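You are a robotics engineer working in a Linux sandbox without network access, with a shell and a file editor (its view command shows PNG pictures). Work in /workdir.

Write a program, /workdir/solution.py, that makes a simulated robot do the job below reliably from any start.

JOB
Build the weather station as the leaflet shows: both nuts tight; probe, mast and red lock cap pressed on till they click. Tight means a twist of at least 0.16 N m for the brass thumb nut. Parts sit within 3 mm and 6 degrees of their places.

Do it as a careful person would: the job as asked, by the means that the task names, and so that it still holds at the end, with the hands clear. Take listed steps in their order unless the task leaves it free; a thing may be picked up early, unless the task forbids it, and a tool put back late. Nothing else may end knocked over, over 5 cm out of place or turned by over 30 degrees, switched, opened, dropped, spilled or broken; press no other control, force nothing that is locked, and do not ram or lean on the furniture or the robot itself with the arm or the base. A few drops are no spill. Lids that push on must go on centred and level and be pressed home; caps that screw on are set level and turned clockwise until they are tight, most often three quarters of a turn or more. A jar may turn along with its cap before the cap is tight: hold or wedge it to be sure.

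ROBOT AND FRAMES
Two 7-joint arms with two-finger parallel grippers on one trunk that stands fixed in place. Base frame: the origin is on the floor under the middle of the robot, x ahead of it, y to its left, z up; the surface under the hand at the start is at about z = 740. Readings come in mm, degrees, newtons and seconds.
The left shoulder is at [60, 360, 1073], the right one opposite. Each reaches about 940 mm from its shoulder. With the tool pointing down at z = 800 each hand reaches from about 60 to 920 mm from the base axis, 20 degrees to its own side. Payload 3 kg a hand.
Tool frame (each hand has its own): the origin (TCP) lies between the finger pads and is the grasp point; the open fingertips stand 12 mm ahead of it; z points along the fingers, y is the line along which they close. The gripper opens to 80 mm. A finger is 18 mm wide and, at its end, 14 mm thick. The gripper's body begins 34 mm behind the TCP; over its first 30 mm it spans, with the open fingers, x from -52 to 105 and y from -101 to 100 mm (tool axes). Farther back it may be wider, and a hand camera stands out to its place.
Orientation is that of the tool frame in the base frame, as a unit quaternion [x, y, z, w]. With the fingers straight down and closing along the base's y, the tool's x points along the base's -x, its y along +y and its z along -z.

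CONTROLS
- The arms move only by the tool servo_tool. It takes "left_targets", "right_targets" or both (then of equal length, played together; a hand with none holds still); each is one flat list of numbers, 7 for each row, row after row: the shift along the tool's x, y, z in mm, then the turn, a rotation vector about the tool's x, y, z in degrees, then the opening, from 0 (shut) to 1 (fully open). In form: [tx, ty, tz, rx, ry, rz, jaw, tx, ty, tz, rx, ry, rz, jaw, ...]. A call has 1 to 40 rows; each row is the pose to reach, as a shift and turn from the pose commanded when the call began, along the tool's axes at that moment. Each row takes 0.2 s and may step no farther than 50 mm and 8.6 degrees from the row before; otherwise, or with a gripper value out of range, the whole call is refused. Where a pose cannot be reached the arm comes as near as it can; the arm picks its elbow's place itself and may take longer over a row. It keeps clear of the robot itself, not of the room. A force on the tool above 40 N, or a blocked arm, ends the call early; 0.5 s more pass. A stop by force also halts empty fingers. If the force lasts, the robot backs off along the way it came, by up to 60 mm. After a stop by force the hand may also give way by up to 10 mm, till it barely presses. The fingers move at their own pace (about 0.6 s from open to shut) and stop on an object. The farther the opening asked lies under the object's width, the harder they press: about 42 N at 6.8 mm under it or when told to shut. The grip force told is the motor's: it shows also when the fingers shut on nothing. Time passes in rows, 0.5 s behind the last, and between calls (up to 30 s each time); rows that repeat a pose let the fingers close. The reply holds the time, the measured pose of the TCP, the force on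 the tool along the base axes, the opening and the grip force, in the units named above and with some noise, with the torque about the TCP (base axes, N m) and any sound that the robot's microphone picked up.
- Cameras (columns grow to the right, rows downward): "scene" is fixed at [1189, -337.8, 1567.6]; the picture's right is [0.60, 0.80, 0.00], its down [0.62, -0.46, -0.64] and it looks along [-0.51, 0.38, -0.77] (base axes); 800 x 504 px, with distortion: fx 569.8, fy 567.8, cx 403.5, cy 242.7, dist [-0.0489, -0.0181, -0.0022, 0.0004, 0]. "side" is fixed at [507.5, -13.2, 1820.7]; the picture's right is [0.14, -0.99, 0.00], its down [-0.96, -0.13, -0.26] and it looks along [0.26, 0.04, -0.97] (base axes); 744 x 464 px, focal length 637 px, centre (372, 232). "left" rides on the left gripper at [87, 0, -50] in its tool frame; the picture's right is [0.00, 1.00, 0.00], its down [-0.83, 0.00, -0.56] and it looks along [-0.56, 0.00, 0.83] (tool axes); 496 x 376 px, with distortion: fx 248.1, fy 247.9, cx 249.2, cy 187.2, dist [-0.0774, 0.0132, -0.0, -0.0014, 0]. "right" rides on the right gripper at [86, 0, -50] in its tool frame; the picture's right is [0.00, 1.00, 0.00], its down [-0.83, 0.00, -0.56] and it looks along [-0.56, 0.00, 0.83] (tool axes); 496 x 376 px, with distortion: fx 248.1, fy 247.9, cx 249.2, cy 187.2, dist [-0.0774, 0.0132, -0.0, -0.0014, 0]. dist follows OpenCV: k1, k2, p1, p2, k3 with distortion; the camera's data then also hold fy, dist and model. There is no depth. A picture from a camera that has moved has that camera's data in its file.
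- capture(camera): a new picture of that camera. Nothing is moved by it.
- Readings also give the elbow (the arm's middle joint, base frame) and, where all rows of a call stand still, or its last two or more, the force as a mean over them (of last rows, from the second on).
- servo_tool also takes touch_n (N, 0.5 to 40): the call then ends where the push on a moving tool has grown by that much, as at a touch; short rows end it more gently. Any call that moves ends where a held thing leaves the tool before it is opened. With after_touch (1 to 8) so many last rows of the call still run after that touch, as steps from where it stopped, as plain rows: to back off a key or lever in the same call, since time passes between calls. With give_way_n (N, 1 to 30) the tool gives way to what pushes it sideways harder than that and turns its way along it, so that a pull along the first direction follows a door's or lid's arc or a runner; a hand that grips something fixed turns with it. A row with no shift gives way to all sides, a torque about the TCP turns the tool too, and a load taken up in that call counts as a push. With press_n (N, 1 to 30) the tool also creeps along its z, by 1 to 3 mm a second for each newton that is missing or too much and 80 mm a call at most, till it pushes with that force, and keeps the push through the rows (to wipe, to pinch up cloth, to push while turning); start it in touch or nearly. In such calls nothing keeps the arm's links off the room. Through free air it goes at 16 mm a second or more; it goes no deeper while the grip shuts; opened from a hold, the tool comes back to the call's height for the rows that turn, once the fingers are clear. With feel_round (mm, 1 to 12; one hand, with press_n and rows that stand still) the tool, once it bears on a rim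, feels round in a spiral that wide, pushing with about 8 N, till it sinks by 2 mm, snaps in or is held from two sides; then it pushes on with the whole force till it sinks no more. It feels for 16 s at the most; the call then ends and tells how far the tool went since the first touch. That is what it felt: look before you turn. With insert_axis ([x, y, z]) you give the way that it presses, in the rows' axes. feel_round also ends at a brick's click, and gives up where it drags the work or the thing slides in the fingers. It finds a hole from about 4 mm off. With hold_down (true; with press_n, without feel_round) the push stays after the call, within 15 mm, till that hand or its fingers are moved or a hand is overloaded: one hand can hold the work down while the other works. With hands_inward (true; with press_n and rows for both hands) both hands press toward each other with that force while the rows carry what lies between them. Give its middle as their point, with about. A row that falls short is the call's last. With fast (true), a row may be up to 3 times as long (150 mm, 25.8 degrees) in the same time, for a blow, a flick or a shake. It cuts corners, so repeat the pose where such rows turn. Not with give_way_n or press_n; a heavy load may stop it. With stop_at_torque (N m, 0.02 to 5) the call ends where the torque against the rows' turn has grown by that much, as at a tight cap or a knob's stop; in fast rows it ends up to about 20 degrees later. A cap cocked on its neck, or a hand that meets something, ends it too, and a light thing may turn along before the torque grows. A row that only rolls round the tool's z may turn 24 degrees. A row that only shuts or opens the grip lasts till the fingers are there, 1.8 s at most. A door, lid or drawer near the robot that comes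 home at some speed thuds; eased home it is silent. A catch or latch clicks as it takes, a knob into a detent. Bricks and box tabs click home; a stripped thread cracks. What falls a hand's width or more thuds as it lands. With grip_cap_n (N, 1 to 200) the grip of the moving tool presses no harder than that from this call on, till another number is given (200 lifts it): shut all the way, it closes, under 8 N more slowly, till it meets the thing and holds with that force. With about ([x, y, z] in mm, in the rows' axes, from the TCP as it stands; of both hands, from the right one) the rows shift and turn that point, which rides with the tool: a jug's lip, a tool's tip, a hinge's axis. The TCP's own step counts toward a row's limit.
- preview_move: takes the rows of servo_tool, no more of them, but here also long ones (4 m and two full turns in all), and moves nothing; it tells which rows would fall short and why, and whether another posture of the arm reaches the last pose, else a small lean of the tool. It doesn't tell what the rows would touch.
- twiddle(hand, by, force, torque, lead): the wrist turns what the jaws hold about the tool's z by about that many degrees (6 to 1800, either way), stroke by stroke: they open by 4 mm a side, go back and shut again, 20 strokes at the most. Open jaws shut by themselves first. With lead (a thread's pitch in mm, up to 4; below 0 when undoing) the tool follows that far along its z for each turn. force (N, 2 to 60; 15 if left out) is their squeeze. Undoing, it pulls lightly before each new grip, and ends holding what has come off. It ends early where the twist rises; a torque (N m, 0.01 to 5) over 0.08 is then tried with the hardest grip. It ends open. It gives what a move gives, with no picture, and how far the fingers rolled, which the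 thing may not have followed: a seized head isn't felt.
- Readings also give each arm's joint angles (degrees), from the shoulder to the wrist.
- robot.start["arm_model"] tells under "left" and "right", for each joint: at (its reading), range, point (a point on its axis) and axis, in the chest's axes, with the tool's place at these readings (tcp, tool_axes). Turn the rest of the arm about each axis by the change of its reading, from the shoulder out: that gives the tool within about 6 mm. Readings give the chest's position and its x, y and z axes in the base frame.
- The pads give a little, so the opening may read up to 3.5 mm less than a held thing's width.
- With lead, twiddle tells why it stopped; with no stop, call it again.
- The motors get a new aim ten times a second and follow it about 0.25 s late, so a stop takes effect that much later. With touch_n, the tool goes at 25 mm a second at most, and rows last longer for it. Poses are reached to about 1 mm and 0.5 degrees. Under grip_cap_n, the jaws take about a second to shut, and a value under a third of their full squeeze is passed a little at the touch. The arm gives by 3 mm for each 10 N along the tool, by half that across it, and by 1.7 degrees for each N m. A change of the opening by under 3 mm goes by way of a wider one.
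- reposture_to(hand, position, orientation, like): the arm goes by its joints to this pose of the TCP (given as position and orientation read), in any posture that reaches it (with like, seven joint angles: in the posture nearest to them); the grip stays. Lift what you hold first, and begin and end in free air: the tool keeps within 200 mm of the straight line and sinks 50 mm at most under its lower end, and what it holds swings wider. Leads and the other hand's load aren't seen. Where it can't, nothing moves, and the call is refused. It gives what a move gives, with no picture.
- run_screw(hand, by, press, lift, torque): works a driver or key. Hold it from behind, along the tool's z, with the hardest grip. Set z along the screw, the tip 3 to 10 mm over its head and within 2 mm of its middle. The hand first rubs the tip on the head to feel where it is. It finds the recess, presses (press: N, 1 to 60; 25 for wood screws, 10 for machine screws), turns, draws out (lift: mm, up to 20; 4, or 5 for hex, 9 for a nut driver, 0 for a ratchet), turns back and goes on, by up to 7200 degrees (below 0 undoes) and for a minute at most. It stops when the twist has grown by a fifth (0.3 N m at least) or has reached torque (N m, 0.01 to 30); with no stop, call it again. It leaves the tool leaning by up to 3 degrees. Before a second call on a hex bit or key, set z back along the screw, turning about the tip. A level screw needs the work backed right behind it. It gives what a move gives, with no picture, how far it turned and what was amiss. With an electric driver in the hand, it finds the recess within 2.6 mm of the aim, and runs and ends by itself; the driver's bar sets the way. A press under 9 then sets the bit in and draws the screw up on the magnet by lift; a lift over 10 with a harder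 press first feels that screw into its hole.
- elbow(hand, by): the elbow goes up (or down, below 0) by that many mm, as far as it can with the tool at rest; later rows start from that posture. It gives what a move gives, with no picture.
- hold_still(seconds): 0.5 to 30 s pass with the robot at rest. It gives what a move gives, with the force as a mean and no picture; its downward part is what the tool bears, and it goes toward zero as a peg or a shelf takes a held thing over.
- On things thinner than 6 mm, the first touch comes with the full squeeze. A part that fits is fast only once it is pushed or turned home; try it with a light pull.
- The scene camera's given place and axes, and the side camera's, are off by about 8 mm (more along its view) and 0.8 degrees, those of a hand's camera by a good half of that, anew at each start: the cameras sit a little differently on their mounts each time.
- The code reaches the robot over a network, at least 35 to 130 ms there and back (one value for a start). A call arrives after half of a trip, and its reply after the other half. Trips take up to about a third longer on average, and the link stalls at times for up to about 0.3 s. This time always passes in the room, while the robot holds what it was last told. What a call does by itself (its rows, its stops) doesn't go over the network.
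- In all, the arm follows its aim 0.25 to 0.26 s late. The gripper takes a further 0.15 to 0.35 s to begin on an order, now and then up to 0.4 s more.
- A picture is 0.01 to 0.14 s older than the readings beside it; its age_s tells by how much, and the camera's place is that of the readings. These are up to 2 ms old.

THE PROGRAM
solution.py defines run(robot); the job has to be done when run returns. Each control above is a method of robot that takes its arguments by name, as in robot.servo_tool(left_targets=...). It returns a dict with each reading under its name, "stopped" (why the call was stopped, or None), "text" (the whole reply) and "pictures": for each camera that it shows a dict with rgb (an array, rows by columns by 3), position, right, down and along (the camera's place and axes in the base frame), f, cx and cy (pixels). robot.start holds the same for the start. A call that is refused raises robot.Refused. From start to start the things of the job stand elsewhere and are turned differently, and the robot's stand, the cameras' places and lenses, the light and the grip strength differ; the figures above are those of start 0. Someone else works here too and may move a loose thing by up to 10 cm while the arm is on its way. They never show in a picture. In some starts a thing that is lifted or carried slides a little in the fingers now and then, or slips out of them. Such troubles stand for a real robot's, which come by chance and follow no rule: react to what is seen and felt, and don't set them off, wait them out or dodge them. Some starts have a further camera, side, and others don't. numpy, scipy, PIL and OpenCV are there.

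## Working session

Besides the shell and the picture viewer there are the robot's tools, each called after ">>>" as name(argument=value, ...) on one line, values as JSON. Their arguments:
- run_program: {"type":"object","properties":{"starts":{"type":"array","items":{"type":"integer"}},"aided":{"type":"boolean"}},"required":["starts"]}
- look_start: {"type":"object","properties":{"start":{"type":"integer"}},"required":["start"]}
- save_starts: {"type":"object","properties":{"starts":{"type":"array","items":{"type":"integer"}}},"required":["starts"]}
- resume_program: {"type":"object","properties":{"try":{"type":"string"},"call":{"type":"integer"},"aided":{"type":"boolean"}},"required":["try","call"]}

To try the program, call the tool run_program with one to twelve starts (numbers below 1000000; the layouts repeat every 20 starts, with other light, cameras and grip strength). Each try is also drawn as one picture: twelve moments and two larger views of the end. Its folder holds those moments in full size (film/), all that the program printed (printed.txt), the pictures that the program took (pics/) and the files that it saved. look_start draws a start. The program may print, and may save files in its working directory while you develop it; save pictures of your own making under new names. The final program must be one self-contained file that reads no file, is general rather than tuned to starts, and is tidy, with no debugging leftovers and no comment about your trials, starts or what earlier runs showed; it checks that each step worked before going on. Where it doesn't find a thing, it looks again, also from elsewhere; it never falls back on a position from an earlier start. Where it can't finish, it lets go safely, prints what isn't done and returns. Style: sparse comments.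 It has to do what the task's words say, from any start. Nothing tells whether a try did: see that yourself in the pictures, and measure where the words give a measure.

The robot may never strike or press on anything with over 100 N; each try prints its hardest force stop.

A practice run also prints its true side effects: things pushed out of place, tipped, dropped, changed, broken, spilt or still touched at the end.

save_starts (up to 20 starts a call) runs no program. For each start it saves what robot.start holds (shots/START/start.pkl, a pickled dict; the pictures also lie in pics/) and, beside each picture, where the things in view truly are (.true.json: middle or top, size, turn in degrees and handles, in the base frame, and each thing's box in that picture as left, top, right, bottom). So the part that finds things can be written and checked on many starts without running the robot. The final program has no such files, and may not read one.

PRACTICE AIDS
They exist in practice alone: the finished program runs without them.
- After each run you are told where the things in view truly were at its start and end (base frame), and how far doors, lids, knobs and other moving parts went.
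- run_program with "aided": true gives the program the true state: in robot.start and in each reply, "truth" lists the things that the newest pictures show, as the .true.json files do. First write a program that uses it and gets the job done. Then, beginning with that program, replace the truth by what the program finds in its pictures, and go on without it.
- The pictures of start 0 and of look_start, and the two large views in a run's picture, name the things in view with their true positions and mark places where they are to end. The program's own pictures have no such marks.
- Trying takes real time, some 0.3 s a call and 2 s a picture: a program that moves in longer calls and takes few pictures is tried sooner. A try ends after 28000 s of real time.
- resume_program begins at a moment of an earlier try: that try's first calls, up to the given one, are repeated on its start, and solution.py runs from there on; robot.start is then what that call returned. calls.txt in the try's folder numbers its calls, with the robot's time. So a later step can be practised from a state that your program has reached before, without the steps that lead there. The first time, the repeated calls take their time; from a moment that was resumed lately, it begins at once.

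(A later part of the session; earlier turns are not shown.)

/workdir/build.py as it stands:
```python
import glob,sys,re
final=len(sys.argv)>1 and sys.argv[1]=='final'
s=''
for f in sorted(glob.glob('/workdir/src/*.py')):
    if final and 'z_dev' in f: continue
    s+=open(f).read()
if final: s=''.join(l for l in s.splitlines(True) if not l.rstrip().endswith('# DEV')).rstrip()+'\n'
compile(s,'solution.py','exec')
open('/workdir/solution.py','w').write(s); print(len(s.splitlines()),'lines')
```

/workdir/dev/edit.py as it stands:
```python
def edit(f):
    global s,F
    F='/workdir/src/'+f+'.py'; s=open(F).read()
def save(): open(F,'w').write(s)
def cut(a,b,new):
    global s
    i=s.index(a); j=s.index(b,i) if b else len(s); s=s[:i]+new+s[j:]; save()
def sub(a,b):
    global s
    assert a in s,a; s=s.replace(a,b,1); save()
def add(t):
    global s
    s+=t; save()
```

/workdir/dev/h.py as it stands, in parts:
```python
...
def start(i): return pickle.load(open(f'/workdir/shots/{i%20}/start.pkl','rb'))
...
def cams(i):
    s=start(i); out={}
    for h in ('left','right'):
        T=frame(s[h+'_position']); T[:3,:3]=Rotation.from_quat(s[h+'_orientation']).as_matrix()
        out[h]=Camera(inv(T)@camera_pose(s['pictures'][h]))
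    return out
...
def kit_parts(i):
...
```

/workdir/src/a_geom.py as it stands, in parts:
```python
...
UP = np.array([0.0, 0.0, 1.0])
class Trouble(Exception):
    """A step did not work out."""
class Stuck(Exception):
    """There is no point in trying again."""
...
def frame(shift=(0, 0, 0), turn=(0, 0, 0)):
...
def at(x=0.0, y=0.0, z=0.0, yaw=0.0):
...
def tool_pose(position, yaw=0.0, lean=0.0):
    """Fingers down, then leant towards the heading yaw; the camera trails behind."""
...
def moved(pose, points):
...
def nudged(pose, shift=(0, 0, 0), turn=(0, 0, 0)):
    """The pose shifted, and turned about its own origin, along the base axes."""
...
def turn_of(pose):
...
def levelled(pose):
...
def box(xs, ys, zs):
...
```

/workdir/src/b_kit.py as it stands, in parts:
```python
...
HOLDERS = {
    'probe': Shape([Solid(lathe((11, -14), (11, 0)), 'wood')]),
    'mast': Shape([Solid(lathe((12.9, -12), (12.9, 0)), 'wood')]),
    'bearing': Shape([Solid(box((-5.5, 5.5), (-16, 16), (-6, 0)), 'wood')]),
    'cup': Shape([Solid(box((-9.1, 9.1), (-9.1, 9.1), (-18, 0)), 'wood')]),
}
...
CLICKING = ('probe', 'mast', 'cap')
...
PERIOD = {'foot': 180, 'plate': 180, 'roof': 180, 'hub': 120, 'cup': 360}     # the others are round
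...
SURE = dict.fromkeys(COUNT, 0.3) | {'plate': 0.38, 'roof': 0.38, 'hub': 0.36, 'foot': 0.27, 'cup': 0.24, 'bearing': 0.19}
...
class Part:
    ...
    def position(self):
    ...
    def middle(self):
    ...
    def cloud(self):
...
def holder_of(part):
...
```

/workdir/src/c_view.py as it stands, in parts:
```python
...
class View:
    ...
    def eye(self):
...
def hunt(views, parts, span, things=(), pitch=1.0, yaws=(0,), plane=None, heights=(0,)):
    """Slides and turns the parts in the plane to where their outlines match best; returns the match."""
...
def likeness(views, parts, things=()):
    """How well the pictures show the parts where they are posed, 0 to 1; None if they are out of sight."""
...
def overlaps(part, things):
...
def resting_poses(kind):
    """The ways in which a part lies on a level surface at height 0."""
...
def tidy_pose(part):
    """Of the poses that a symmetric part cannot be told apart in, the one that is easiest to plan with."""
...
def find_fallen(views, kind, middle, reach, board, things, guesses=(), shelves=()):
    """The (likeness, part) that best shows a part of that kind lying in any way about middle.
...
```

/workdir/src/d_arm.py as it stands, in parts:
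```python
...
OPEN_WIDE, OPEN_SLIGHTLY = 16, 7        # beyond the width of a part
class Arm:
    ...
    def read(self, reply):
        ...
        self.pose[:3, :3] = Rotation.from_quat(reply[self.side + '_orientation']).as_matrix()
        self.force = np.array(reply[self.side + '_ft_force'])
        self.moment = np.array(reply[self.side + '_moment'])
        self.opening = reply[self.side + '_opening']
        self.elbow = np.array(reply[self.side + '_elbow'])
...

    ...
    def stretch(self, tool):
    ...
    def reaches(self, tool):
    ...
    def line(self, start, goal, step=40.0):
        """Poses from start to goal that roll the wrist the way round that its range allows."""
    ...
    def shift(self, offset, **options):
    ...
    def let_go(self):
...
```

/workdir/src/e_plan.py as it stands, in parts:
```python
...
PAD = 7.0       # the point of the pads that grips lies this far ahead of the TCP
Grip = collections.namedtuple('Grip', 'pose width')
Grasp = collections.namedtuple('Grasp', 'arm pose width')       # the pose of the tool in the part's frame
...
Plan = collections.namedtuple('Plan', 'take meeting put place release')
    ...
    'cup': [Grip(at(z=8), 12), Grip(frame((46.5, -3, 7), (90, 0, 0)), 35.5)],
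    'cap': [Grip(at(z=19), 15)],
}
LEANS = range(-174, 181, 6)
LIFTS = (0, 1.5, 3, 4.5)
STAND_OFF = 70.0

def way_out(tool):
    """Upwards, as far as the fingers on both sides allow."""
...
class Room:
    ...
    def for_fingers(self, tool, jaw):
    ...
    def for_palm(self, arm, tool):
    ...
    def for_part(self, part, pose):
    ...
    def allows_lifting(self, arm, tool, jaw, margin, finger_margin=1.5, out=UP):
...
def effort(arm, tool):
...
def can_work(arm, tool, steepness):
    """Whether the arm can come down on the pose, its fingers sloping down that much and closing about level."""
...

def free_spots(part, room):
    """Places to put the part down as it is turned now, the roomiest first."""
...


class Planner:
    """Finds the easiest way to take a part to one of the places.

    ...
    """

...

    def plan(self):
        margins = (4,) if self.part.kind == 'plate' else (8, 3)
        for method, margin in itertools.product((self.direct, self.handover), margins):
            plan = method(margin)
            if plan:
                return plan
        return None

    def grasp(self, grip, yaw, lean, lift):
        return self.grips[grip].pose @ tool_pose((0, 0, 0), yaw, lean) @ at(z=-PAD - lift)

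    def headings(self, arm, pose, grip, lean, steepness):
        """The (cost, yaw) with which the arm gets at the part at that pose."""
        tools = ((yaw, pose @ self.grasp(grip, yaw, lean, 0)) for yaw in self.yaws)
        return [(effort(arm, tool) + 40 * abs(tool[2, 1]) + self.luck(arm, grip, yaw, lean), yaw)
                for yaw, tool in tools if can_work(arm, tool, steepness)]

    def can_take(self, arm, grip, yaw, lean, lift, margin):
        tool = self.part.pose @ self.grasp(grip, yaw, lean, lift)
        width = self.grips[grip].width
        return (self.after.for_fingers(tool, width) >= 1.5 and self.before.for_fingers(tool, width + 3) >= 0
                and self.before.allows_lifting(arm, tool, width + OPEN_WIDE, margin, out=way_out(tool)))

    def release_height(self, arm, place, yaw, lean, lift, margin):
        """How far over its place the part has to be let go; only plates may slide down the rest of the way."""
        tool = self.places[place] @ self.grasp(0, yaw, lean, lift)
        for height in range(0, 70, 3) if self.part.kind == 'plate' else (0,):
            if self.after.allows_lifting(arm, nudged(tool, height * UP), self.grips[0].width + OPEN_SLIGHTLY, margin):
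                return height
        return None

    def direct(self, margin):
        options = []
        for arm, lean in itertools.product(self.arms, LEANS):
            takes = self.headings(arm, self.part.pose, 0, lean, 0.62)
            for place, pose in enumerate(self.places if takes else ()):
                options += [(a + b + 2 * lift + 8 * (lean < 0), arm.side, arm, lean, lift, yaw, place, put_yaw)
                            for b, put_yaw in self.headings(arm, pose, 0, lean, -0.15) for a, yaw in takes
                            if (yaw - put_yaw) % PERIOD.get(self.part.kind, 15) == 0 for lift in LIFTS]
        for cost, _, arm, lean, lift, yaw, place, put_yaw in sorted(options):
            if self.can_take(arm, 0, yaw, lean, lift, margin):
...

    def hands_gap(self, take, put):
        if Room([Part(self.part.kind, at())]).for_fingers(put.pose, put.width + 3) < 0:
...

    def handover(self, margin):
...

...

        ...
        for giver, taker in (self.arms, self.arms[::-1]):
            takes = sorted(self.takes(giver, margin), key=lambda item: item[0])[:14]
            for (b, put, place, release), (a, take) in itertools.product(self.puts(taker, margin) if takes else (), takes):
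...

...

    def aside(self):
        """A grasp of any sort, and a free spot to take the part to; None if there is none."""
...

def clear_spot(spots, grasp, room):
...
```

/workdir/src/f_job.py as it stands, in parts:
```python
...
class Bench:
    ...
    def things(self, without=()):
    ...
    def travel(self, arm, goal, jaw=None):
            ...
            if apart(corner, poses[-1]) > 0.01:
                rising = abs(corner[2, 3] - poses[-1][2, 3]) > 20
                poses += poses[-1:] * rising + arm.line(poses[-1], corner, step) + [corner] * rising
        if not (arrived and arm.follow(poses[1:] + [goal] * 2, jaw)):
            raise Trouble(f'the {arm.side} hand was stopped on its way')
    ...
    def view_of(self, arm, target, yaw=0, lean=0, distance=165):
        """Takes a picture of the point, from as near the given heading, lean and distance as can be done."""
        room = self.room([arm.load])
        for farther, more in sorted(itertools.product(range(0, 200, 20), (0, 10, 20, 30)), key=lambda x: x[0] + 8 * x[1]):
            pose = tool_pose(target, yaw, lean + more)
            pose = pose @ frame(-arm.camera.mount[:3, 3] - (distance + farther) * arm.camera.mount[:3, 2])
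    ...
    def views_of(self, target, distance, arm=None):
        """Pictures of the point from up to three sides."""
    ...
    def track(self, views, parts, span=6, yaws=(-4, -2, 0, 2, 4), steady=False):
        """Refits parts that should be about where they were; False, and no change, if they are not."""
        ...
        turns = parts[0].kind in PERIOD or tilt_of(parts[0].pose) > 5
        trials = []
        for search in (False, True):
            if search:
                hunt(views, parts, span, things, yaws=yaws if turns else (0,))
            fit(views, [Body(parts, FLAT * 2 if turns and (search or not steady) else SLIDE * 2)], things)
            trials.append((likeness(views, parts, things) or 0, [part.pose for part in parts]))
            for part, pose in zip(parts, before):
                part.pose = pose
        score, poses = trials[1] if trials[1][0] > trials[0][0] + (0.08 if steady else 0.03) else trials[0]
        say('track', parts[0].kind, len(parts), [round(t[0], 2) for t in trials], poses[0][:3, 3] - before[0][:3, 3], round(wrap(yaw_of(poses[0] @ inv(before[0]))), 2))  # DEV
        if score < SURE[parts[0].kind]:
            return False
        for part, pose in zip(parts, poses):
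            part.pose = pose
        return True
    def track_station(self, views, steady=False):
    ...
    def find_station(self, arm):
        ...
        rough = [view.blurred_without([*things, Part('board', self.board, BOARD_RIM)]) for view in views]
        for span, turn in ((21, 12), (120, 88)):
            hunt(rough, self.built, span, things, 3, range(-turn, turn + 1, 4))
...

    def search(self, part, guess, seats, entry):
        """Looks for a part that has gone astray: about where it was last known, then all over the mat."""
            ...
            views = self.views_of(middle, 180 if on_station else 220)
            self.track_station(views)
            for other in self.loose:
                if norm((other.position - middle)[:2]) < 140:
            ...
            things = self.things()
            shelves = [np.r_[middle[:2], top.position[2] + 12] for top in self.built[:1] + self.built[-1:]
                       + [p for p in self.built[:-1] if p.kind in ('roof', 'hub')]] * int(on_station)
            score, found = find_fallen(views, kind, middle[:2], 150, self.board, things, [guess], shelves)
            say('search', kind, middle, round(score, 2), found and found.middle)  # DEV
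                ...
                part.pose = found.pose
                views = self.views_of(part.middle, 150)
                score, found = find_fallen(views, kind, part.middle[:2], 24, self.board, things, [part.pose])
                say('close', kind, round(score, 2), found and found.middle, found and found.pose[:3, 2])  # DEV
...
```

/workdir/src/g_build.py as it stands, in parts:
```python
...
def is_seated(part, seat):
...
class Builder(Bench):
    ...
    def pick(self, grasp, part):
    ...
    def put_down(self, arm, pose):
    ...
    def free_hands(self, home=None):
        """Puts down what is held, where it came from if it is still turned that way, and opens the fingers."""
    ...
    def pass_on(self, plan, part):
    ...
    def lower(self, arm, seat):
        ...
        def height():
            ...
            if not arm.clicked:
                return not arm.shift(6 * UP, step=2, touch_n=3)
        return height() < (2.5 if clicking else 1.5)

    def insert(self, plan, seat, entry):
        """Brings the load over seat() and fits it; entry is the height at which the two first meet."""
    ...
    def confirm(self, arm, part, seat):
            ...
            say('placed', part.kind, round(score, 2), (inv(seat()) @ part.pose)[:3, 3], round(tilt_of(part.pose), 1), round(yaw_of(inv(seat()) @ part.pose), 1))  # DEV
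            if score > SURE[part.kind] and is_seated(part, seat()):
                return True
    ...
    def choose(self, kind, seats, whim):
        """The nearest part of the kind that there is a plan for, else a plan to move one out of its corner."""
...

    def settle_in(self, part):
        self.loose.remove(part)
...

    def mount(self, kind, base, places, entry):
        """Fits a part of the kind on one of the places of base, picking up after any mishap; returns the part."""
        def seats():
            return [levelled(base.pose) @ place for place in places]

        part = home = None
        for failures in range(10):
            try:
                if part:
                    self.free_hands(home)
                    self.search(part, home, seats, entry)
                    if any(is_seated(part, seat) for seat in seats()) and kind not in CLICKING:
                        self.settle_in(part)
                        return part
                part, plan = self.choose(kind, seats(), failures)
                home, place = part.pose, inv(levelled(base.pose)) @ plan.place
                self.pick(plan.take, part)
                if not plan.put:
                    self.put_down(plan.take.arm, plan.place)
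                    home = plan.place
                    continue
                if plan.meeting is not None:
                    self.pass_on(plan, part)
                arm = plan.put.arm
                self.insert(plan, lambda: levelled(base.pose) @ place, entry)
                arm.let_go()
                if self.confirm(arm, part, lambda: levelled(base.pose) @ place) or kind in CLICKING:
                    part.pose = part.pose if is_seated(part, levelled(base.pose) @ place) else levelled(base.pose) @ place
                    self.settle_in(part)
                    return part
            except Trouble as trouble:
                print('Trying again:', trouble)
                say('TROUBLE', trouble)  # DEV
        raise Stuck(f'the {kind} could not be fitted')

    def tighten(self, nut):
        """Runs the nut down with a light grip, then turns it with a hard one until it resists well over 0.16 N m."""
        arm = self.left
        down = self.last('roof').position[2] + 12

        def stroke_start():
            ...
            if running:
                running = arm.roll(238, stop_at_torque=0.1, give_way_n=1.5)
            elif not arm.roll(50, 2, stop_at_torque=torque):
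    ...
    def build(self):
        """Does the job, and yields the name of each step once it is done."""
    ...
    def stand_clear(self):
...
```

```bash
cd /workdir; cat > /tmp/e4.py <<'E'
exec(open('/workdir/dev/edit.py').read())
edit('f_job')
cut('''        for span, turn in ((21''','''    def search''','''        trials = []
        for span, turn in ((21, 12), (120, 88)):
            hunt(rough, self.built, span, things, 3, range(-turn, turn + 1, 4))
            self.track(views, self.built, 3)
            trials.append((likeness(views, self.built, things) or 0, [part.pose for part in self.built]))
            for part, pose in zip(self.built, before):
                part.pose = pose
        score, poses = max(trials, key=lambda trial: trial[0])
        if score < SURE['foot']:
            raise Trouble('the station is not to be seen')
        for part, pose in zip(self.built, poses):
            part.pose = pose

''')
sub('''            self.track_station(views)
            for other''','''            if not views:
                continue
            self.track_station(views)
            for other''')
cut("            shelves = [np","            score, found = find_fallen(views, kind, middle[:2], 150",'''            shelves = [np.r_[middle[:2], top.position[2] + 13] for top in self.built
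                       if on_station and (top is self.built[-1] or top.kind in ('foot', 'roof', 'hub'))]
''')
sub("views = self.views_of(part.middle, 150)\n","views = self.views_of(part.middle, 150) or views\n")
edit('g_build')
sub('''                return not arm.shift(6 * UP, step=2, touch_n=3)
        return height() < (2.5 if clicking else 1.5)''','''                arm.clicked = not arm.shift(6 * UP, step=2, touch_n=3)      # unheard, but it holds against a pull
        return arm.clicked and height() < 6 if clicking else height() < 1.5''')
sub("if score > SURE[part.kind] and is_seated","if score > 0.65 * SURE[part.kind] and is_seated")
cut('    def settle_in','    def tighten','''    def mount(self, kind, base, places, entry):
        """Fits a part of the kind on one of the places of base, picking up after any mishap; returns the part."""
        def seats():
            return [levelled(base.pose) @ place for place in places]

        def seat():
            return levelled(base.pose) @ chosen

        part = home = None
        self.left.clicked = self.right.clicked = False
        for failures in range(10):
            try:
                if part:
                    self.free_hands(home)
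                    self.search(part, home, seats, entry)
                    fast = kind not in CLICKING or self.left.clicked or self.right.clicked
                    if fast and any(is_seated(part, pose) for pose in seats()):
                        break
                part, plan = self.choose(kind, seats(), failures)
                home, chosen = part.pose, inv(levelled(base.pose)) @ plan.place
                self.pick(plan.take, part)
                if not plan.put:
                    home = plan.place
                    self.put_down(plan.take.arm, home)
                    continue
                if plan.meeting is not None:
                    self.pass_on(plan, part)
                self.insert(plan, seat, entry)
                plan.put.arm.let_go()
                if self.confirm(plan.put.arm, part, seat):
                    break
                if kind in CLICKING:        # the click vouches for it where the pictures do not
                    part.pose = seat()
                    break
            except Trouble as trouble:
                print('Trying again:', trouble)
                say('TROUBLE', trouble)  # DEV
        else:
            raise Stuck(f'the {kind} could not be fitted')
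        self.loose.remove(part)
        self.built.append(part)
        return part

''')
E
python3 /tmp/e4.py; python3 build.py
cat > dev/fake.py <<'E'
from h import *
class Fake:
    class Refused(Exception): pass
    def __init__(s,i):
        s.start=start(i); s.T={}; s.op={}; s.t=0; s.worst=(99,''); s.rows=0
        for h in ('left','right'):
            T=frame(s.start[h+'_position']); T[:3,:3]=Rotation.from_quat(s.start[h+'_orientation']).as_matrix(); s.T[h]=T; s.op[h]=80
    def reply(s,stopped=None,text=''):
        r=dict(stopped=stopped,text=text,time_s=s.t)
        for h in s.T:
            r.update({h+'_position':s.T[h][:3,3],h+'_orientation':Rotation.from_matrix(s.T[h][:3,:3]).as_quat(),h+'_ft_force':[0,0,0],h+'_moment':[0,0,0],h+'_opening':s.op[h],h+'_elbow':[100,360*(1 if h=='left' else -1),1400]})
        return r
    def elbow(s,**k): return s.reply()
    def servo_tool(s,left_targets=None,right_targets=None,**o):
        h='left' if left_targets else 'right'; R=np.reshape(left_targets or right_targets,(-1,7)); T0=s.T[h]; prev=np.eye(4); arm=getattr(s.b,h)
        for r in R:
            F=frame(r[:3],r[3:6]); d=inv(prev)@F; prev=F; tn=turn_of(d)
            assert norm(d[:3,3])<=50 and (norm(tn)<=8.6 or (norm(tn[:2])<.01 and norm(tn)<=24)),(r,d)
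            s.T[h]=T0@F; s.t+=.2
            if not arm.reaches(s.T[h]): s.unreach+=1
            if s.check and len(R)>5 and not o:
                room=s.b.room([arm.load]); c=min(room.for_palm(arm,s.T[h]),room.for_fingers(s.T[h],s.op[h]),room.for_part(arm.load,s.T[h]@arm.hold) if arm.load else 99)
                s.worst=min(s.worst,(round(c,1),h,s.T[h][:3,3].round().tolist()))
        s.t+=.6; j=R[-1,6]*80
        s.op[h]=max(j,s.width[h]) if j<20 else j
        if 'stop_at_torque' in o:
            s.strokes+=1
            if s.strokes>16: return s.reply('the torque grew')
        return s.reply(None,'heard: snap' if 'press_n' in o else '')
def setup(i,quiet=True):
    global say,log
    r=Fake(i); b=Builder(r); r.b=b; r.width={'left':0,'right':0}; r.strokes=0; r.unreach=0; r.check=True; P=kit_parts(i)
    b.built=[P[0]]; b.loose=P[1:]; b.holders=[holder_of(p) for p in P if p.kind in HOLDERS]; b.back=max(p.cloud()[:,0].max() for p in P)+50; b.board=P[0].pose@at(0,-35)
    b.survey=lambda:0; b.track=lambda *a,**k:True; b.track_station=lambda *a,**k:True; b.check_hold=lambda *a:0
    def confirm(arm,part,seat): arm.shift(50*UP,step=20); part.pose=seat(); r.strokes=0; r.width['left']=22; return True
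    b.confirm=confirm
    c=b.close_on
    def close_on(g,p): r.width[g.arm.side]=g.width; c(g,p)
    b.close_on=close_on
    for a in b.arms: a.look=lambda:None
    return r,b
import h as _h
_h.log=lambda *a:0
E
cat > dev/t9.py <<'E'
from fake import *
import h
msgs=[]
h.say=lambda *a: msgs.append(' '.join(f'{x:.0f}' if isinstance(x,float) else str(x) for x in a)) if a[0] in('direct','TROUBLE','handover','aside') else 0
for i in map(int,sys.argv[1].split(',')):
    r,b=setup(i); t=time.time(); t0=0; x0=b.built[0].position.copy()
    for kind in b.build():
        if len(sys.argv)>2 or r.worst[0]<3 or r.unreach: print('  ',kind,msgs,'sim',round(r.t-t0),'worst',r.worst,'unreach',r.unreach)
        msgs.clear(); t0=r.t; r.worst=(99,''); r.unreach=0
    b.stand_clear(); print(i,'sim',round(r.t),'cpu',round(time.time()-t),'drawn',b.built[0].position-x0)
E
cd dev; timeout 550 python3 -u t9.py 0 v
```

```text
1886 linesTraceback (most recent call last):
  File "/workdir/dev/t9.py", line 7, in <module>
    for kind in b.build():
                ~~~~~~~^^
  File "/workdir/src/g_build.py", line 313, in build
    self.persist(self.draw_foot_near)
    ~~~~~~~~~~~~^^^^^^^^^^^^^^^^^^^^^
  File "/workdir/src/g_build.py", line 300, in persist
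    return step(*arguments)
  File "/workdir/src/g_build.py", line 277, in draw_foot_near
    self.make_way_for(arm)
    ~~~~~~~~~~~~~~~~~^^^^^
  File "/workdir/src/f_job.py", line 60, in make_way_for
    self.travel(other, other.rest)
    ~~~~~~~~~~~^^^^^^^^^^^^^^^^^^^
  File "/workdir/src/f_job.py", line 53, in travel
    poses += poses[-1:] * rising + arm.line(poses[-1], corner, step) + [corner] * rising
             ~~~~~~~~~~~^~~~~~~~
TypeError: can't multiply sequence by non-int of type 'numpy.bool'
```

```bash
cd /workdir; cat > /tmp/e5.py <<'E'
exec(open('/workdir/dev/edit.py').read())
edit('f_job')
sub('''                rising = abs(corner[2, 3] - poses[-1][2, 3]) > 20
                poses += poses[-1:] * rising + arm.line(poses[-1], corner, step) + [corner] * rising
''','''                leg = arm.line(poses[-1], corner, step)
                poses += [poses[-1], *leg, corner] if abs(corner[2, 3] - poses[-1][2, 3]) > 20 else leg
''')
E
python3 /tmp/e5.py; cd dev; timeout 550 python3 -u t9.py 0 v
```

```text
   probe ['direct right lean 36 lift 0 yaw 75 90 release 0 cost 32'] sim 39 worst (np.float64(4.9), 'right', [753.0, 39.0, 850.0]) unreach 0
   plate ['direct left lean 0 lift 0 yaw 0 0 release 54 cost 8'] sim 23 worst (np.float64(5.2), 'right', [753.0, 39.0, 866.0]) unreach 0
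   plate ['direct left lean 0 lift 0 yaw 0 0 release 36 cost 7'] sim 19 worst (np.float64(18.0), 'left', [685.0, 180.0, 794.0]) unreach 0
   plate ['direct left lean 12 lift 2 yaw 0 0 release 15 cost 45'] sim 19 worst (np.float64(19.0), 'left', [814.0, 150.0, 843.0]) unreach 0
   plate ['direct left lean 0 lift 0 yaw 0 0 release 3 cost 8'] sim 19 worst (np.float64(22.0), 'left', [757.0, 39.0, 925.0]) unreach 0
   plate ['direct left lean 0 lift 0 yaw 0 0 release 0 cost 8'] sim 19 worst (np.float64(19.0), 'left', [746.0, 81.0, 898.0]) unreach 0
   roof ['direct left lean 0 lift 0 yaw 0 0 release 0 cost 19'] sim 18 worst (np.float64(18.5), 'left', [768.0, 81.0, 912.0]) unreach 0
   nut ['direct left lean 6 lift 2 yaw 45 60 release 0 cost 7'] sim 126 worst (np.float64(10.1), 'left', [668.0, 74.0, 815.0]) unreach 0
   nut ['direct right lean 6 lift 2 yaw 135 135 release 0 cost 7'] sim 134 worst (np.float64(10.6), 'right', [669.0, 2.0, 795.0]) unreach 0
   mast ['direct right lean 12 lift 4 yaw 120 135 release 0 cost 16'] sim 23 worst (np.float64(12.9), 'right', [843.0, -152.0, 850.0]) unreach 0
   bearing ['direct right lean 6 lift 3 yaw 150 120 release 0 cost 13'] sim 18 worst (np.float64(10.5), 'right', [764.0, -87.0, 819.0]) unreach 0
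   hub ['direct right lean 6 lift 2 yaw 120 120 release 0 cost 9'] sim 19 worst (np.float64(13.0), 'right', [756.0, 38.0, 975.0]) unreach 0
   cup ['direct right lean 6 lift 0 yaw 180 180 release 0 cost 18'] sim 19 worst (np.float64(12.5), 'right', [757.0, 20.0, 983.0]) unreach 0
   cup ['direct right lean 6 lift 0 yaw 180 180 release 0 cost 31'] sim 19 worst (np.float64(12.5), 'right', [741.0, 48.0, 983.0]) unreach 0
   cup ['direct right lean -12 lift 2 yaw 180 180 release 0 cost 34'] sim 22 worst (np.float64(12.5), 'right', [771.0, 47.0, 985.0]) unreach 0
   cap ['direct left lean 0 lift 2 yaw 15 30 release 0 cost 5'] sim 27 worst (np.float64(11.0), 'left', [670.0, -112.0, 833.0]) unreach 0
0 sim 568 cpu 45 drawn [-32.  -0.   0.]
```

```bash
cd /workdir/dev; grep -h "^direct" ../runs/019_start7/log.txt; cat > /tmp/d.py <<'E'
import sys; sys.path.insert(0,'/workdir/dev')
from fake import *
r,b=setup(0); p=[p for p in b.loose if p.kind=='nut'][0]; f=b.built[0]; f.pose=at(-32)@f.pose
P=Planner(b.arms,p,[f.pose@at(-42,0,133)],b.room(),b.room([p]))
for lean in (0,6):
    H=sorted(P.headings(b.left,p.pose,0,lean,.62))[:2]; print(lean,H,sorted(P.headings(b.left,P.places[0],0,lean,-.15))[:2])
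    for lift in (0,1.5):
        tool=p.pose@P.grasp(0,H[0][1],lean,lift); print(lift,P.after.for_fingers(tool,22.5),P.before.for_fingers(tool,25.5),P.before.for_fingers(tool,38.5),P.before.for_palm(b.left,tool))
E
python3 /tmp/d.py
```

```text
direct right lean 38 lift 0 yaw -15 90 release 0 cost 34.99
direct left lean 0 lift 0 yaw 180 0 release 54 cost 7.61
direct left lean 0 lift 0 yaw 180 0 release 36 cost 38.37
direct left lean 0 lift 0 yaw 180 0 release 21 cost 7.51
direct left lean 0 lift 0 yaw 180 0 release 3 cost 8.50
direct left lean 0 lift 0 yaw 180 0 release 0 cost 8.54
direct left lean 0 lift 0 yaw 180 0 release 0 cost 17.34
direct left lean 0 lift 0 yaw 0 60 release 0 cost 3.03
direct left lean 0 lift 0 yaw 0 45 release 0 cost 4.37
direct right lean 12 lift 4.50 yaw 30 -45 release 0 cost 16.10
direct right lean 6 lift 0 yaw 75 30 release 0 cost 8.79
direct right lean 6 lift 1.50 yaw 0 120 release 0 cost 9.33
direct right lean 6 lift 0 yaw 180 180 release 0 cost 18.68
direct right lean 6 lift 0 yaw 180 180 release 0 cost 24.99
direct right lean -12 lift 1.50 yaw 180 180 release 0 cost 33.98
direct left lean 0 lift 1.50 yaw -75 -60 release 0 cost 4.80
0 [(np.float64(0.2938645022555566), 45), (np.float64(0.7061359246312721), 60)] [(np.float64(0.47952607401684416), 60), (np.float64(0.5204743528699846), 45)]
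0 2.0 1.5862373140404316 2.0 19.727375535167376
1.5 3.5 1.5862373140404316 3.5 19.923050535167377
6 [(np.float64(2.2141067975273496), 45), (np.float64(2.269630818073266), 60)] [(np.float64(2.1051090477791603), 60), (np.float64(2.4725347578859678), 45)]
0 1.086634353749787 1.086634353749787 1.086634353749787 30.0
1.5 2.578417196802093 1.5862373140404316 2.578417196802093 30.0
```

```bash
cd /workdir/dev; cat >> /tmp/d.py <<'E'
print(P.plan()[4], P.can_take(b.left,0,45,0,0,8), P.release_height(b.left,0,60,0,0,8))
tool=P.places[0]@P.grasp(0,60,0,0); print([(P.after.for_fingers(nudged(tool,u*UP),29.5),P.after.for_palm(b.left,nudged(tool,u*UP))) for u in (0,50,150)])
tool=p.pose@P.grasp(0,45,0,0); print([(P.before.for_fingers(nudged(tool,u*UP),38.5),P.before.for_palm(b.left,nudged(tool,u*UP))) for u in (0,12,28,50,80,115,150)])
E
python3 /tmp/d.py | tail -4
```

```text
direct left lean 0 lift 0 yaw 45 60 release 0 cost 0.77
0 True 0
[(np.float64(11.78219665520038), 30.0), (30.0, 30.0), (30.0, 30.0)]
[(np.float64(2.0), np.float64(19.727375535167376)), (np.float64(8.086237314040432), np.float64(21.292775535167387)), (np.float64(17.000000000000114), np.float64(23.37997553516739)), (30.0, np.float64(26.24987553516739)), (30.0, 30.0), (30.0, 30.0), (30.0, 30.0)]
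```

```bash
cd /workdir/dev; cat > /tmp/d.py <<'E'
import sys; sys.path.insert(0,'/workdir/dev')
from fake import *
import h; h.say=lambda *a:0
r,b=setup(0); r.check=False
for k in b.build():
    if k=='roof': break
p=[p for p in b.loose if p.kind=='nut'][0]; f=b.built[0]; print(p.position)
P=Planner(b.arms,p,[f.pose@at(-42,0,133)],b.room(),b.room([p]))
print( P.can_take(b.left,0,45,0,0,8), P.release_height(b.left,0,60,0,0,8))
tool=P.places[0]@P.grasp(0,60,0,0); print([(P.after.for_fingers(nudged(tool,u*UP),29.5),P.after.for_palm(b.left,nudged(tool,u*UP))) for u in (0,50,150)])
for q in b.built: print(q.kind,q.position)
print([(q.kind,q.position.round()) for q in b.loose if q.kind=='nut'])
E
python3 /tmp/d.py | tail -14
```

```text
[668.91  73.11 749.  ]
False 0
[(np.float64(8.999999999999886), 30.0), (30.0, 30.0), (30.0, 30.0)]
foot [757.13  38.87 749.  ]
probe [757.13  38.87 777.  ]
plate [757.13  38.87 779.  ]
plate [757.13  38.87 796.  ]
plate [757.13  38.87 813.  ]
plate [757.13  38.87 830.  ]
plate [757.13  38.87 847.  ]
roof [757.13  38.87 864.  ]
[('nut', array([669.,  73., 749.])), ('nut', array([669.,   3., 749.]))]
```

```bash
cd /workdir/dev; cat > t17.py <<'E'
from fake import *
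import h
msgs=[]
h.say=lambda *a: msgs.append(' '.join(f'{x:.0f}' if isinstance(x,float) else str(x) for x in a)) if a[0] in('direct','TROUBLE','handover','aside') else 0
h.hunt=h.fit=h.likeness=lambda *a,**k:0
kinds=sys.argv[1].split(','); N=int(sys.argv[2]); rng=np.random.default_rng(int(sys.argv[3]) if len(sys.argv)>3 else 0)
r,b=setup(0); r.check=False
class V: pose=np.eye(4)
for a in b.arms: a.look=lambda:V
b.search=lambda *a:0
mount=b.mount; done=set()
def test(kind,base,places,entry):
    if kind in kinds and kind not in done:
        done.add(kind)
        part=min((p for p in b.loose if p.kind==kind),key=lambda p:norm(p.position-base.position)); home=part.pose
        others=[p for p in b.loose if p.kind==kind and p is not part]
        for n in range(N):
            rests=resting_poses(kind); k=n%len(rests)
            while True:
                s=rng.uniform(); xy=(home[:2,3]*s+b.built[0].position[:2]*(1-s))+rng.normal(0,45,2)
                part.pose=at(*xy,749,rng.uniform(0,360))@rests[k]; part.pose=tidy_pose(part)
                if b.room([part]).for_part(part,nudged(part.pose,.5*UP))>0.2 and xy[0]<890 and xy[0]>615: break
            t=time.time(); r.check=True; r.worst=(99,''); r.unreach=0; msgs.clear(); p0=part.middle
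            try:
                mount(kind,base,places,entry); q=b.built.pop(); b.loose.append(q)
            except Stuck as e: msgs.append('STUCK '+str(e)); b.left.load=b.right.load=None
            print(kind,k,p0[:2].round(),msgs[:3],'worst',r.worst[0],r.worst[-1],'unreach',r.unreach,'cpu',round(time.time()-t),flush=True)
            r.check=False
        part.pose=home
        if done==set(kinds): sys.exit()
    return mount(kind,base,places,entry)
b.mount=test
for k in b.build(): pass
E
(timeout 570 python3 -u t17.py probe,plate,nut,mast 6 > /tmp/o1.txt 2>&1 &  timeout 570 python3 -u t17.py cup,cap,bearing 6 > /tmp/o2.txt 2>&1; wait); cat /tmp/o1.txt /tmp/o2.txt | cut -c1-260
```

```text
probe 0 [843. -20.] ['STUCK there is no way to grip the probe'] worst 99  unreach 0 cpu 1
probe 0 [764. -57.] ['aside right 56 [ 629.57 -187.32  756.66]', 'direct right lean -78 lift 3 yaw 0 -90 release 0 cost 59'] worst 9.6 [646.0, -189.0, 790.0] unreach 0 cpu 6
probe 0 [815. -82.] ['aside right 18 [ 657.83 -197.33  756.66]', 'direct left lean -78 lift 3 yaw 0 -90 release 0 cost 52'] worst 14.2 [731.0, 10.0, 939.0] unreach 0 cpu 6
probe 0 [867.  42.] ['aside left 17 [ 653.96 -200.67  756.66]', 'direct left lean -78 lift 3 yaw 0 -90 release 0 cost 47'] worst 7.8 [851.0, 64.0, 795.0] unreach 0 cpu 3
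probe 0 [825.  60.] ['STUCK there is no way to grip the probe'] worst 99  unreach 0 cpu 1
probe 0 [ 873. -115.] ['STUCK there is no way to grip the probe'] worst 99  unreach 0 cpu 1
plate 0 [745. 186.] ['aside left 60 [643.34 162.95 749.  ]', 'direct left lean 0 lift 0 yaw 180 0 release 54 cost 9'] worst 5.2 [753.0, 39.0, 866.0] unreach 0 cpu 7
plate 1 [756. 194.] ['handover left cost 63 gap 24 at [693.56 128.27 899.  ] [-0.28 -0.95 -0.13] [0.47 0.88 0.06]'] worst 12.1 [701.0, 100.0, 922.0] unreach 0 cpu 6
plate 0 [742. 183.] ['direct left lean 6 lift 2 yaw 180 0 release 48 cost 20'] worst 4.6 [743.0, 183.0, 795.0] unreach 0 cpu 2
plate 1 [742. 178.] ['handover left cost 68 gap 24 at [659.14  38.05 899.  ] [-0.57 -0.78 -0.26] [0.68 0.72 0.09]'] worst 12.8 [690.0, 31.0, 908.0] unreach 16 cpu 8
plate 0 [757. 237.] ['direct left lean 0 lift 2 yaw 0 0 release 54 cost 10'] worst 15.3 [696.0, 105.0, 914.0] unreach 0 cpu 2
plate 1 [731. 246.] ['direct left lean 12 lift 2 yaw 0 0 release 51 cost 45'] worst 16.2 [831.0, 183.0, 795.0] unreach 0 cpu 8
Traceback (most recent call last):
  File "/workdir/dev/t17.py", line 33, in <module>
    for k in b.build(): pass
             ~~~~~~~^^
  File "/workdir/src/g_build.py", line 319, in build
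    self.mount(kind, foot, [at(z=height)], ROD_TOP - height)
    ~~~~~~~~~~^^^^^^^^^^^^^^^^^^^^^^^^^^^^^^^^^^^^^^^^^^^^^^
  File "/workdir/dev/t17.py", line 31, in test
    return mount(kind,base,places,entry)
  File "/workdir/src/g_build.py", line 204, in mount
    part, plan = self.choose(kind, seats(), failures)
                 ~~~~~~~~~~~^^^^^^^^^^^^^^^^^^^^^^^^^
  File "/workdir/src/g_build.py", line 184, in choose
    raise Stuck(f'there is no way to grip the {kind}')
h.Stuck: there is no way to grip the plate
bearing 0 [756. -12.] ['STUCK there is no way to grip the bearing'] worst 99  unreach 0 cpu 17
bearing 1 [708. -57.] ['aside right 7 [ 642.07 -187.11  760.06]', 'direct right lean 78 lift 0 yaw -180 75 release 0 cost 40'] worst 5.5 [708.0, -65.0, 797.0] unreach 0 cpu 5
bearing 0 [ 754. -125.] ['direct right lean 6 lift 4 yaw 30 120 release 0 cost 19'] worst 12.4 [751.0, 8.0, 985.0] unreach 0 cpu 3
bearing 1 [747. -49.] ['STUCK there is no way to grip the bearing'] worst 99  unreach 0 cpu 6
bearing 0 [819.   5.] ['STUCK there is no way to grip the bearing'] worst 99  unreach 0 cpu 5
bearing 1 [828.  31.] ['STUCK there is no way to grip the bearing'] worst 99  unreach 0 cpu 3
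cup 0 [826.  58.] ['direct right lean 6 lift 0 yaw 180 180 release 0 cost 18'] worst 12.5 [757.0, 20.0, 983.0] unreach 0 cpu 3
cup 1 [ 798. -253.] ['direct left lean 0 lift 0 yaw 0 0 release 0 cost 7'] worst 30.0 [503.0, 313.0, 1020.0] unreach 0 cpu 1
cup 0 [677. -12.] ['direct left lean 0 lift 0 yaw 0 0 release 0 cost 7'] worst 99  unreach 0 cpu 0
cup 1 [689. -72.] ['direct left lean 0 lift 0 yaw 0 0 release 0 cost 7'] worst 99  unreach 0 cpu 0
cup 0 [ 721. -165.] ['direct left lean 0 lift 0 yaw 0 0 release 0 cost 7'] worst 99  unreach 0 cpu 0
cup 1 [ 795. -178.] ['direct left lean 0 lift 0 yaw 0 0 release 0 cost 7'] worst 99  unreach 0 cpu 0
cap 0 [ 752. -114.] ['direct right lean 12 lift 3 yaw 75 120 release 0 cost 13'] worst 16.1 [751.0, -115.0, 808.0] unreach 0 cpu 4
cap 1 [ 650. -100.] ['aside left 17 [633.11 -84.99 756.61]', 'aside left 17 [633.11 -84.99 756.61]', 'aside left 27 [633.11 -84.99 756.61]'] worst 11.2 [644.0, -87.0, 789.0] unreach 0 cpu 96
cap 2 [ 653. -156.] ['aside right 15 [ 645.37 -162.04  773.02]', 'aside right 15 [ 645.37 -162.04  773.02]', 'aside right 15 [ 645.37 -162.04  773.02]'] worst 11.3 [644.0, -87.0, 808.0] unreach 0 cpu 17
cap 0 [732. -89.] ['direct right lean 12 lift 3 yaw -165 120 release 0 cost 13'] worst 11.8 [730.0, -90.0, 880.0] unreach 0 cpu 4
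cap 1 [660. -72.] ['aside right 18 [646.13 -50.12 756.61]', 'aside right 17 [646.13 -50.12 756.61]', 'aside right 17 [646.13 -50.12 756.61]'] worst 3.7 [645.0, -62.0, 819.0] unreach 0 cpu 61
cap 2 [721. -80.] ['aside right 15 [666.93 -86.87 773.02]', 'aside right 15 [666.93 -86.87 773.02]', 'aside right 15 [666.93 -86.87 773.02]'] worst 6.6 [667.0, -87.0, 793.0] unreach 0 cpu 16
```

```bash
cd /workdir; cat > /tmp/e6.py <<'E'
exec(open('/workdir/dev/edit.py').read())
edit('e_plan')
sub("'cap': [Grip(at(z=19), 15)],","'cap': [Grip(at(z=19), 15), Grip(at(z=3), 15)],")
sub("LIFTS = (0, 1.5, 3, 4.5)\n","")
cut('def free_spots','class Planner','''def lifts(tool):
    """Shifts of the tool, upwards but along its own axes, after which the pads still hold what they would have."""
    x, _, z = way_out(tool) @ tool[:3, :3]
    return [(lift, (round(x * lift, 1), 0, round(z * lift, 1))) for lift in (0, 1.5, 3, 4.5, 6) if z * lift > -4.7]


def free_spots(part, grasp, room, yaws=(0,)):
    """Yields poses, the roomiest first, to put the held part down in, lying as it does now."""
    points = moved(room.board, box(range(-400, 401, 25), range(-110, 111, 22), (0,)))
    tall = room.cloud[room.cloud[:, 2] > room.board[2, 3] + 40]
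    space, headroom = (cKDTree(cloud[:, :2]).query(points[:, :2])[0] for cloud in (room.cloud, tall))
    space -= part.shape.radius
    worth = np.minimum(space, 40) + np.minimum(headroom, 150) / 2 - norm(points - part.position, axis=1) / 15
    worth -= np.maximum(norm((points - grasp.arm.shoulder)[:, :2], axis=1) - 720, 0) / 3
    worth[space < 5] = -np.inf
    lying = nudged(part.pose, -np.r_[part.middle[:2], part.cloud()[:, 2].min()])
    while worth.max() > -np.inf:
        point = points[worth.argmax()]
        worth[norm(points - point, axis=1) < 40] = -np.inf
        for yaw in yaws:
            tool = at(*point, yaw) @ lying @ grasp.pose
            if (grasp.arm.reaches(tool) and grasp.arm.stretch(tool) < 700
                    and room.allows_lifting(grasp.arm, nudged(tool, 3 * UP), grasp.width + OPEN_WIDE, 3)):
                yield at(*point, yaw) @ lying


''')
cut('    def plan(self)','    def hands_gap','''    def plan(self):
        margins = (4,) if self.part.kind == 'plate' else (8, 3)
        for method, margin in itertools.product((self.direct, self.handover), margins):
            plan = method(margin)
            if plan:
                return plan
        return None

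    def grasp(self, grip, yaw, lean, shift=(0, 0, 0)):
        return self.grips[grip].pose @ tool_pose((0, 0, 0), yaw, lean) @ at(z=-PAD) @ frame(shift)

    def headings(self, arm, pose, grip, lean, steepness):
        """The (cost, yaw) with which the arm gets at the part at that pose."""
        tools = ((yaw, pose @ self.grasp(grip, yaw, lean)) for yaw in self.yaws)
        return [(effort(arm, tool) + 40 * abs(tool[2, 1]) + self.luck(arm, grip, yaw, lean), yaw)
                for yaw, tool in tools if can_work(arm, tool, steepness)]

    def picks(self, arm, grip, lean):
        return [(cost + 2 * lift, yaw, shift) for cost, yaw in self.headings(arm, self.part.pose, grip, lean, 0.62)
                for lift, shift in lifts(self.part.pose @ self.grasp(grip, yaw, lean))]

    def can_take(self, arm, grip, yaw, lean, shift, margin):
        tool = self.part.pose @ self.grasp(grip, yaw, lean, shift)
        width = self.grips[grip].width
        return (self.after.for_fingers(tool, width) >= 1.5 and self.before.for_fingers(tool, width + 3) >= 0
                and self.before.allows_lifting(arm, tool, width + OPEN_WIDE, margin, out=way_out(tool)))

    def release_height(self, arm, place, yaw, lean, shift, margin):
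        """How far over its place the part has to be let go; only plates may slide down the rest of the way."""
        tool = self.places[place] @ self.grasp(0, yaw, lean, shift)
        for height in range(0, 70, 3) if self.part.kind == 'plate' else (0,):
            if self.after.allows_lifting(arm, nudged(tool, height * UP), self.grips[0].width + OPEN_SLIGHTLY, margin):
                return height
        return None

    def direct(self, margin):
        options = []
        for arm, lean in itertools.product(self.arms, LEANS):
            picks = self.picks(arm, 0, lean)
            for place, pose in enumerate(self.places if picks else ()):
                options += [(a + b + 8 * (lean < 0), arm.side, arm, lean, shift, yaw, place, put_yaw)
                            for b, put_yaw in self.headings(arm, pose, 0, lean, -0.15) for a, yaw, shift in picks
                            if (yaw - put_yaw) % PERIOD.get(self.part.kind, 15) == 0]
        for cost, _, arm, lean, shift, yaw, place, put_yaw in sorted(options):
            if self.can_take(arm, 0, yaw, lean, shift, margin):
                release = self.release_height(arm, place, put_yaw, lean, shift, margin)
                if release is not None:
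                    grasp = Grasp(arm, self.grasp(0, yaw, lean, shift), self.grips[0].width)
                    say('direct', arm.side, 'lean', lean, 'lift', norm(shift), 'yaw', yaw, put_yaw, 'release', release, 'cost', cost)  # DEV
                    return Plan(grasp, None, grasp, self.places[place] @ at(yaw=put_yaw - yaw), release)
        return None

    def takes(self, arm, margin):
        """The easiest (cost, grasp) for picking the part up by one of its other grips."""
        options = sorted((cost, grip, yaw, lean, shift) for grip in range(1, len(self.grips)) for lean in LEANS[1::2]
                         for cost, yaw, shift in self.picks(arm, grip, lean))
        chosen = {}
        for cost, grip, yaw, lean, shift in options:
            if len(chosen) < 16 and (grip, yaw // 60, lean) not in chosen and self.can_take(arm, grip, yaw, lean, shift, margin):
                chosen[grip, yaw // 60, lean] = cost, Grasp(arm, self.grasp(grip, yaw, lean, shift), self.grips[grip].width)
        return chosen.values()

    def puts(self, arm, margin):
        """The (cost, grasp, place, release) for fitting the part, the best for each grasp."""
        period = PERIOD.get(self.part.kind, 15)
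        for lean, yaw in itertools.product(LEANS[1::2], (yaw for yaw in self.yaws if yaw % 90 == 0)):
            options = sorted((cost, place, put_yaw) for place, pose in enumerate(self.places)
                             for cost, put_yaw in self.headings(arm, pose, 0, lean, 0.5) if (yaw - put_yaw) % period == 0)
            for cost, place, put_yaw in options:
                release = self.release_height(arm, place, put_yaw, lean, (0, 0, 0), margin)
                if release is not None:
                    grasp = Grasp(arm, self.grasp(0, yaw, lean), self.grips[0].width)
                    yield cost + release / 4, grasp, self.places[place] @ at(yaw=put_yaw - yaw), release
                    break

''')
sub("takes = sorted(self.takes(giver, margin), key=lambda item: item[0])[:14]","takes = self.takes(giver, margin)")
cut('    def aside(self)',None,'''    def any_grasps(self):
        """Yields grasps across whatever of the part the fingers can get round, the best first."""
        centre, cloud = moved(self.part.pose, self.part.shape.middles[0]), self.part.cloud()
        options = []
        for yaw, lean, offset in itertools.product(range(0, 360, 10), range(-48, 49, 12), (0, -8, 8, -25, 25)):
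            tool = tool_pose(centre, yaw, lean) @ at(offset, 0, -PAD)
            x, y, z = moved(inv(tool), cloud).T
            held = (np.abs(x) < 9) & (z > -6) & (z < 12)
            if held.sum() < 20 or not 6 < np.ptp(y[held]) < 62:
                continue
            low, high = y[held].min(), y[held].max()
            skew = max(x[held & near].min() - x[held & far].max()
                       for near, far in itertools.permutations((y < low + 1, y > high - 1)))
            if skew < 0.25 * (high - low):
                tool = tool @ at(0, (low + high) / 2)
                options += [(effort(arm, tool) + (high - low + abs(offset)) / 2 + 3 * max(skew, 0) + 2 * lift
                             + self.luck(arm, yaw), arm, tool @ frame(shift), high - low)
                            for arm in self.arms if can_work(arm, tool, 0.62) for lift, shift in lifts(tool)]
        for _, arm, tool, width in sorted(options, key=lambda item: item[0]):
            if (self.after.for_fingers(tool, width) >= 0.5
                    and self.after.allows_lifting(arm, tool, width + OPEN_WIDE, 3, 0.5)):
                yield Grasp(arm, inv(self.part.pose) @ tool, width)

    def aside(self):
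        """A plan that only takes the part to a free spot, and turns it so that it can be fitted from there."""
        for grasp in itertools.islice(self.any_grasps(), 2):
            spots = list(itertools.islice(free_spots(self.part, grasp, self.after, (0, 60, -60, 120, -120, 180)), 10))
            for spot in spots:
                if Planner(self.arms, Part(self.part.kind, tidy_pose(Part(self.part.kind, spot))), self.places,
                           self.after, self.after).plan():
                    say('aside', grasp.arm.side, grasp.width, spot[:3, 3])  # DEV
                    return Plan(grasp, None, None, spot, 0)
            if spots:
                say('aside', 'blind', grasp.arm.side, grasp.width, spots[0][:3, 3])  # DEV
                return Plan(grasp, None, None, spots[0], 0)
        return None
''')
edit('g_build')
sub('''                    room = self.room([arm.load])
                    home = clear_spot(free_spots(arm.load, room), Grasp(arm, inv(arm.hold), arm.width), room)
''','''                    home = next(free_spots(arm.load, Grasp(arm, inv(arm.hold), arm.width), self.room([arm.load])), None)
''')
E
python3 /tmp/e6.py; cd dev; python3 - <<'E'
s=open('t17.py').read()
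s=s.replace("""        for n in range(N):
""","""        for p in others: b.loose.remove(p); b.holders.append(p)
        for n in range(N):
""").replace("if b.room([part]).for_part(part,nudged(part.pose,.5*UP))>0.2 and","if not overlaps(part,b.things([part])) and b.room([part]).for_part(part,nudged(part.pose,.5*UP))>0.2 and").replace("""        part.pose=home
""","""        part.pose=home
        for p in others: b.loose.append(p); b.holders.remove(p)
""").replace("msgs[:3]","[m for i,m in enumerate(msgs) if i+1==len(msgs) or not msgs[i+1].startswith('aside')][:3]")
open('t17.py','w').write(s)
E
(timeout 570 python3 -u t17.py probe,plate,nut,mast 6 > /tmp/o1.txt 2>&1 &  timeout 570 python3 -u t17.py cup,cap,bearing 6 > /tmp/o2.txt 2>&1; wait); cat /tmp/o1.txt /tmp/o2.txt | cut -c1-220
```

```text
probe 0 [843. -20.] ['STUCK there is no way to grip the probe'] worst 99  unreach 0 cpu 8
probe 0 [764. -57.] ['aside right 45 [ 629.57 -187.32  756.66]', 'direct right lean -78 lift 3 yaw 0 -90 release 0 cost 59'] worst 9.4 [771.0, -66.0, 794.0] unreach 0 cpu 12
probe 0 [815. -82.] ['aside right 15 [ 657.83 -197.33  756.66]', 'direct left lean -78 lift 3 yaw 0 -90 release 0 cost 52'] worst 12.5 [808.0, -76.0, 810.0] unreach 0 cpu 9
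probe 0 [867.  42.] ['STUCK there is no way to grip the probe'] worst 99  unreach 0 cpu 4
probe 0 [825.  60.] ['STUCK there is no way to grip the probe'] worst 99  unreach 0 cpu 11
probe 0 [ 873. -115.] ['STUCK there is no way to grip the probe'] worst 99  unreach 0 cpu 4
plate 0 [745. 186.] ['STUCK there is no way to grip the plate'] worst 99  unreach 0 cpu 3
plate 1 [756. 194.] ['handover left cost 66 gap 21 at [693.56 128.27 899.  ] [-0.28 -0.95 -0.13] [0.47 0.88 0.06]'] worst 5.2 [753.0, 39.0, 866.0] unreach 0 cpu 5
plate 0 [757. 237.] ['direct left lean 0 lift 0 yaw 0 0 release 54 cost 4'] worst 17.5 [757.0, 187.0, 794.0] unreach 0 cpu 1
plate 1 [731. 246.] ['STUCK there is no way to grip the plate'] worst 99  unreach 0 cpu 2
plate 0 [770. 210.] ['STUCK there is no way to grip the plate'] worst 99  unreach 0 cpu 2
plate 1 [755. 190.] ['handover left cost 67 gap 21 at [693.56 128.27 899.  ] [-0.28 -0.95 -0.13] [0.47 0.88 0.06]'] worst 12.1 [701.0, 100.0, 922.0] unreach 0 cpu 6
nut 0 [659. 125.] ['direct left lean 0 lift 0 yaw -150 60 release 0 cost 1'] worst 22.0 [757.0, 81.0, 925.0] unreach 0 cpu 1
nut 1 [693.  58.] ['aside left 13 [644.22 219.49 760.16]', 'direct left lean 90 lift 0 yaw -180 45 release 0 cost 39'] worst 4.9 [690.0, 59.0, 812.0] unreach 0 cpu 8
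nut 2 [843.  58.] ['STUCK there is no way to grip the nut'] worst 99  unreach 0 cpu 19
nut 0 [676.  62.] ['direct left lean 12 lift 2 yaw 15 60 release 0 cost 13'] worst 8.5 [674.0, 62.0, 819.0] unreach 3 cpu 4
nut 1 [719. -76.] ['direct right lean -84 lift 3 yaw 0 -90 release 0 cost 50'] worst 8.5 [719.0, -78.0, 824.0] unreach 0 cpu 2
nut 2 [781. 134.] ['direct left lean 72 lift 1 yaw -180 45 release 0 cost 45'] worst 5.2 [781.0, 136.0, 800.0] unreach 0 cpu 7
mast 0 [893. -58.] ['STUCK there is no way to grip the mast'] worst 99  unreach 0 cpu 2
mast 1 [ 817. -173.] ['direct right lean 6 lift 5 yaw -150 135 release 0 cost 14'] worst 12.9 [816.0, -173.0, 848.0] unreach 0 cpu 3
mast 0 [681. -53.] ['direct left lean 54 lift 3 yaw -180 60 release 0 cost 40'] worst 14.7 [743.0, 35.0, 941.0] unreach 0 cpu 3
mast 1 [823. -35.] ['direct right lean -42 lift 0 yaw -45 -60 release 0 cost 56'] worst 9.2 [822.0, -40.0, 842.0] unreach 4 cpu 14
mast 0 [856.  -4.] ['STUCK there is no way to grip the mast'] worst 99  unreach 0 cpu 5
mast 1 [817. -34.] ['direct right lean -36 lift 0 yaw -165 -75 release 0 cost 54'] worst 6.8 [816.0, -38.0, 843.0] unreach 7 cpu 11
bearing 0 [704. -57.] ['direct right lean 6 lift 5 yaw 90 120 release 0 cost 18'] worst 8.5 [704.0, -58.0, 795.0] unreach 0 cpu 4
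bearing 1 [ 756. -121.] ['aside right 23 [ 643.83 -165.17  760.06]', 'direct right lean 60 lift 1 yaw -180 120 release 0 cost 36'] worst 12.1 [700.0, -142.0, 797.0] unreach 0 cpu 6
bearing 0 [750. -51.] ['STUCK there is no way to grip the bearing'] worst 99  unreach 0 cpu 26
bearing 1 [817.   3.] ['STUCK there is no way to grip the bearing'] worst 99  unreach 0 cpu 9
bearing 0 [830.  28.] ['STUCK there is no way to grip the bearing'] worst 99  unreach 0 cpu 10
bearing 1 [817.  48.] ['STUCK there is no way to grip the bearing'] worst 99  unreach 0 cpu 7
cup 0 [677. -12.] ['aside blind right 34 [ 762.42 -153.45  755.1 ]', 'STUCK the cup could not be fitted'] worst 11.5 [662.0, -21.0, 795.0] unreach 0 cpu 125
```

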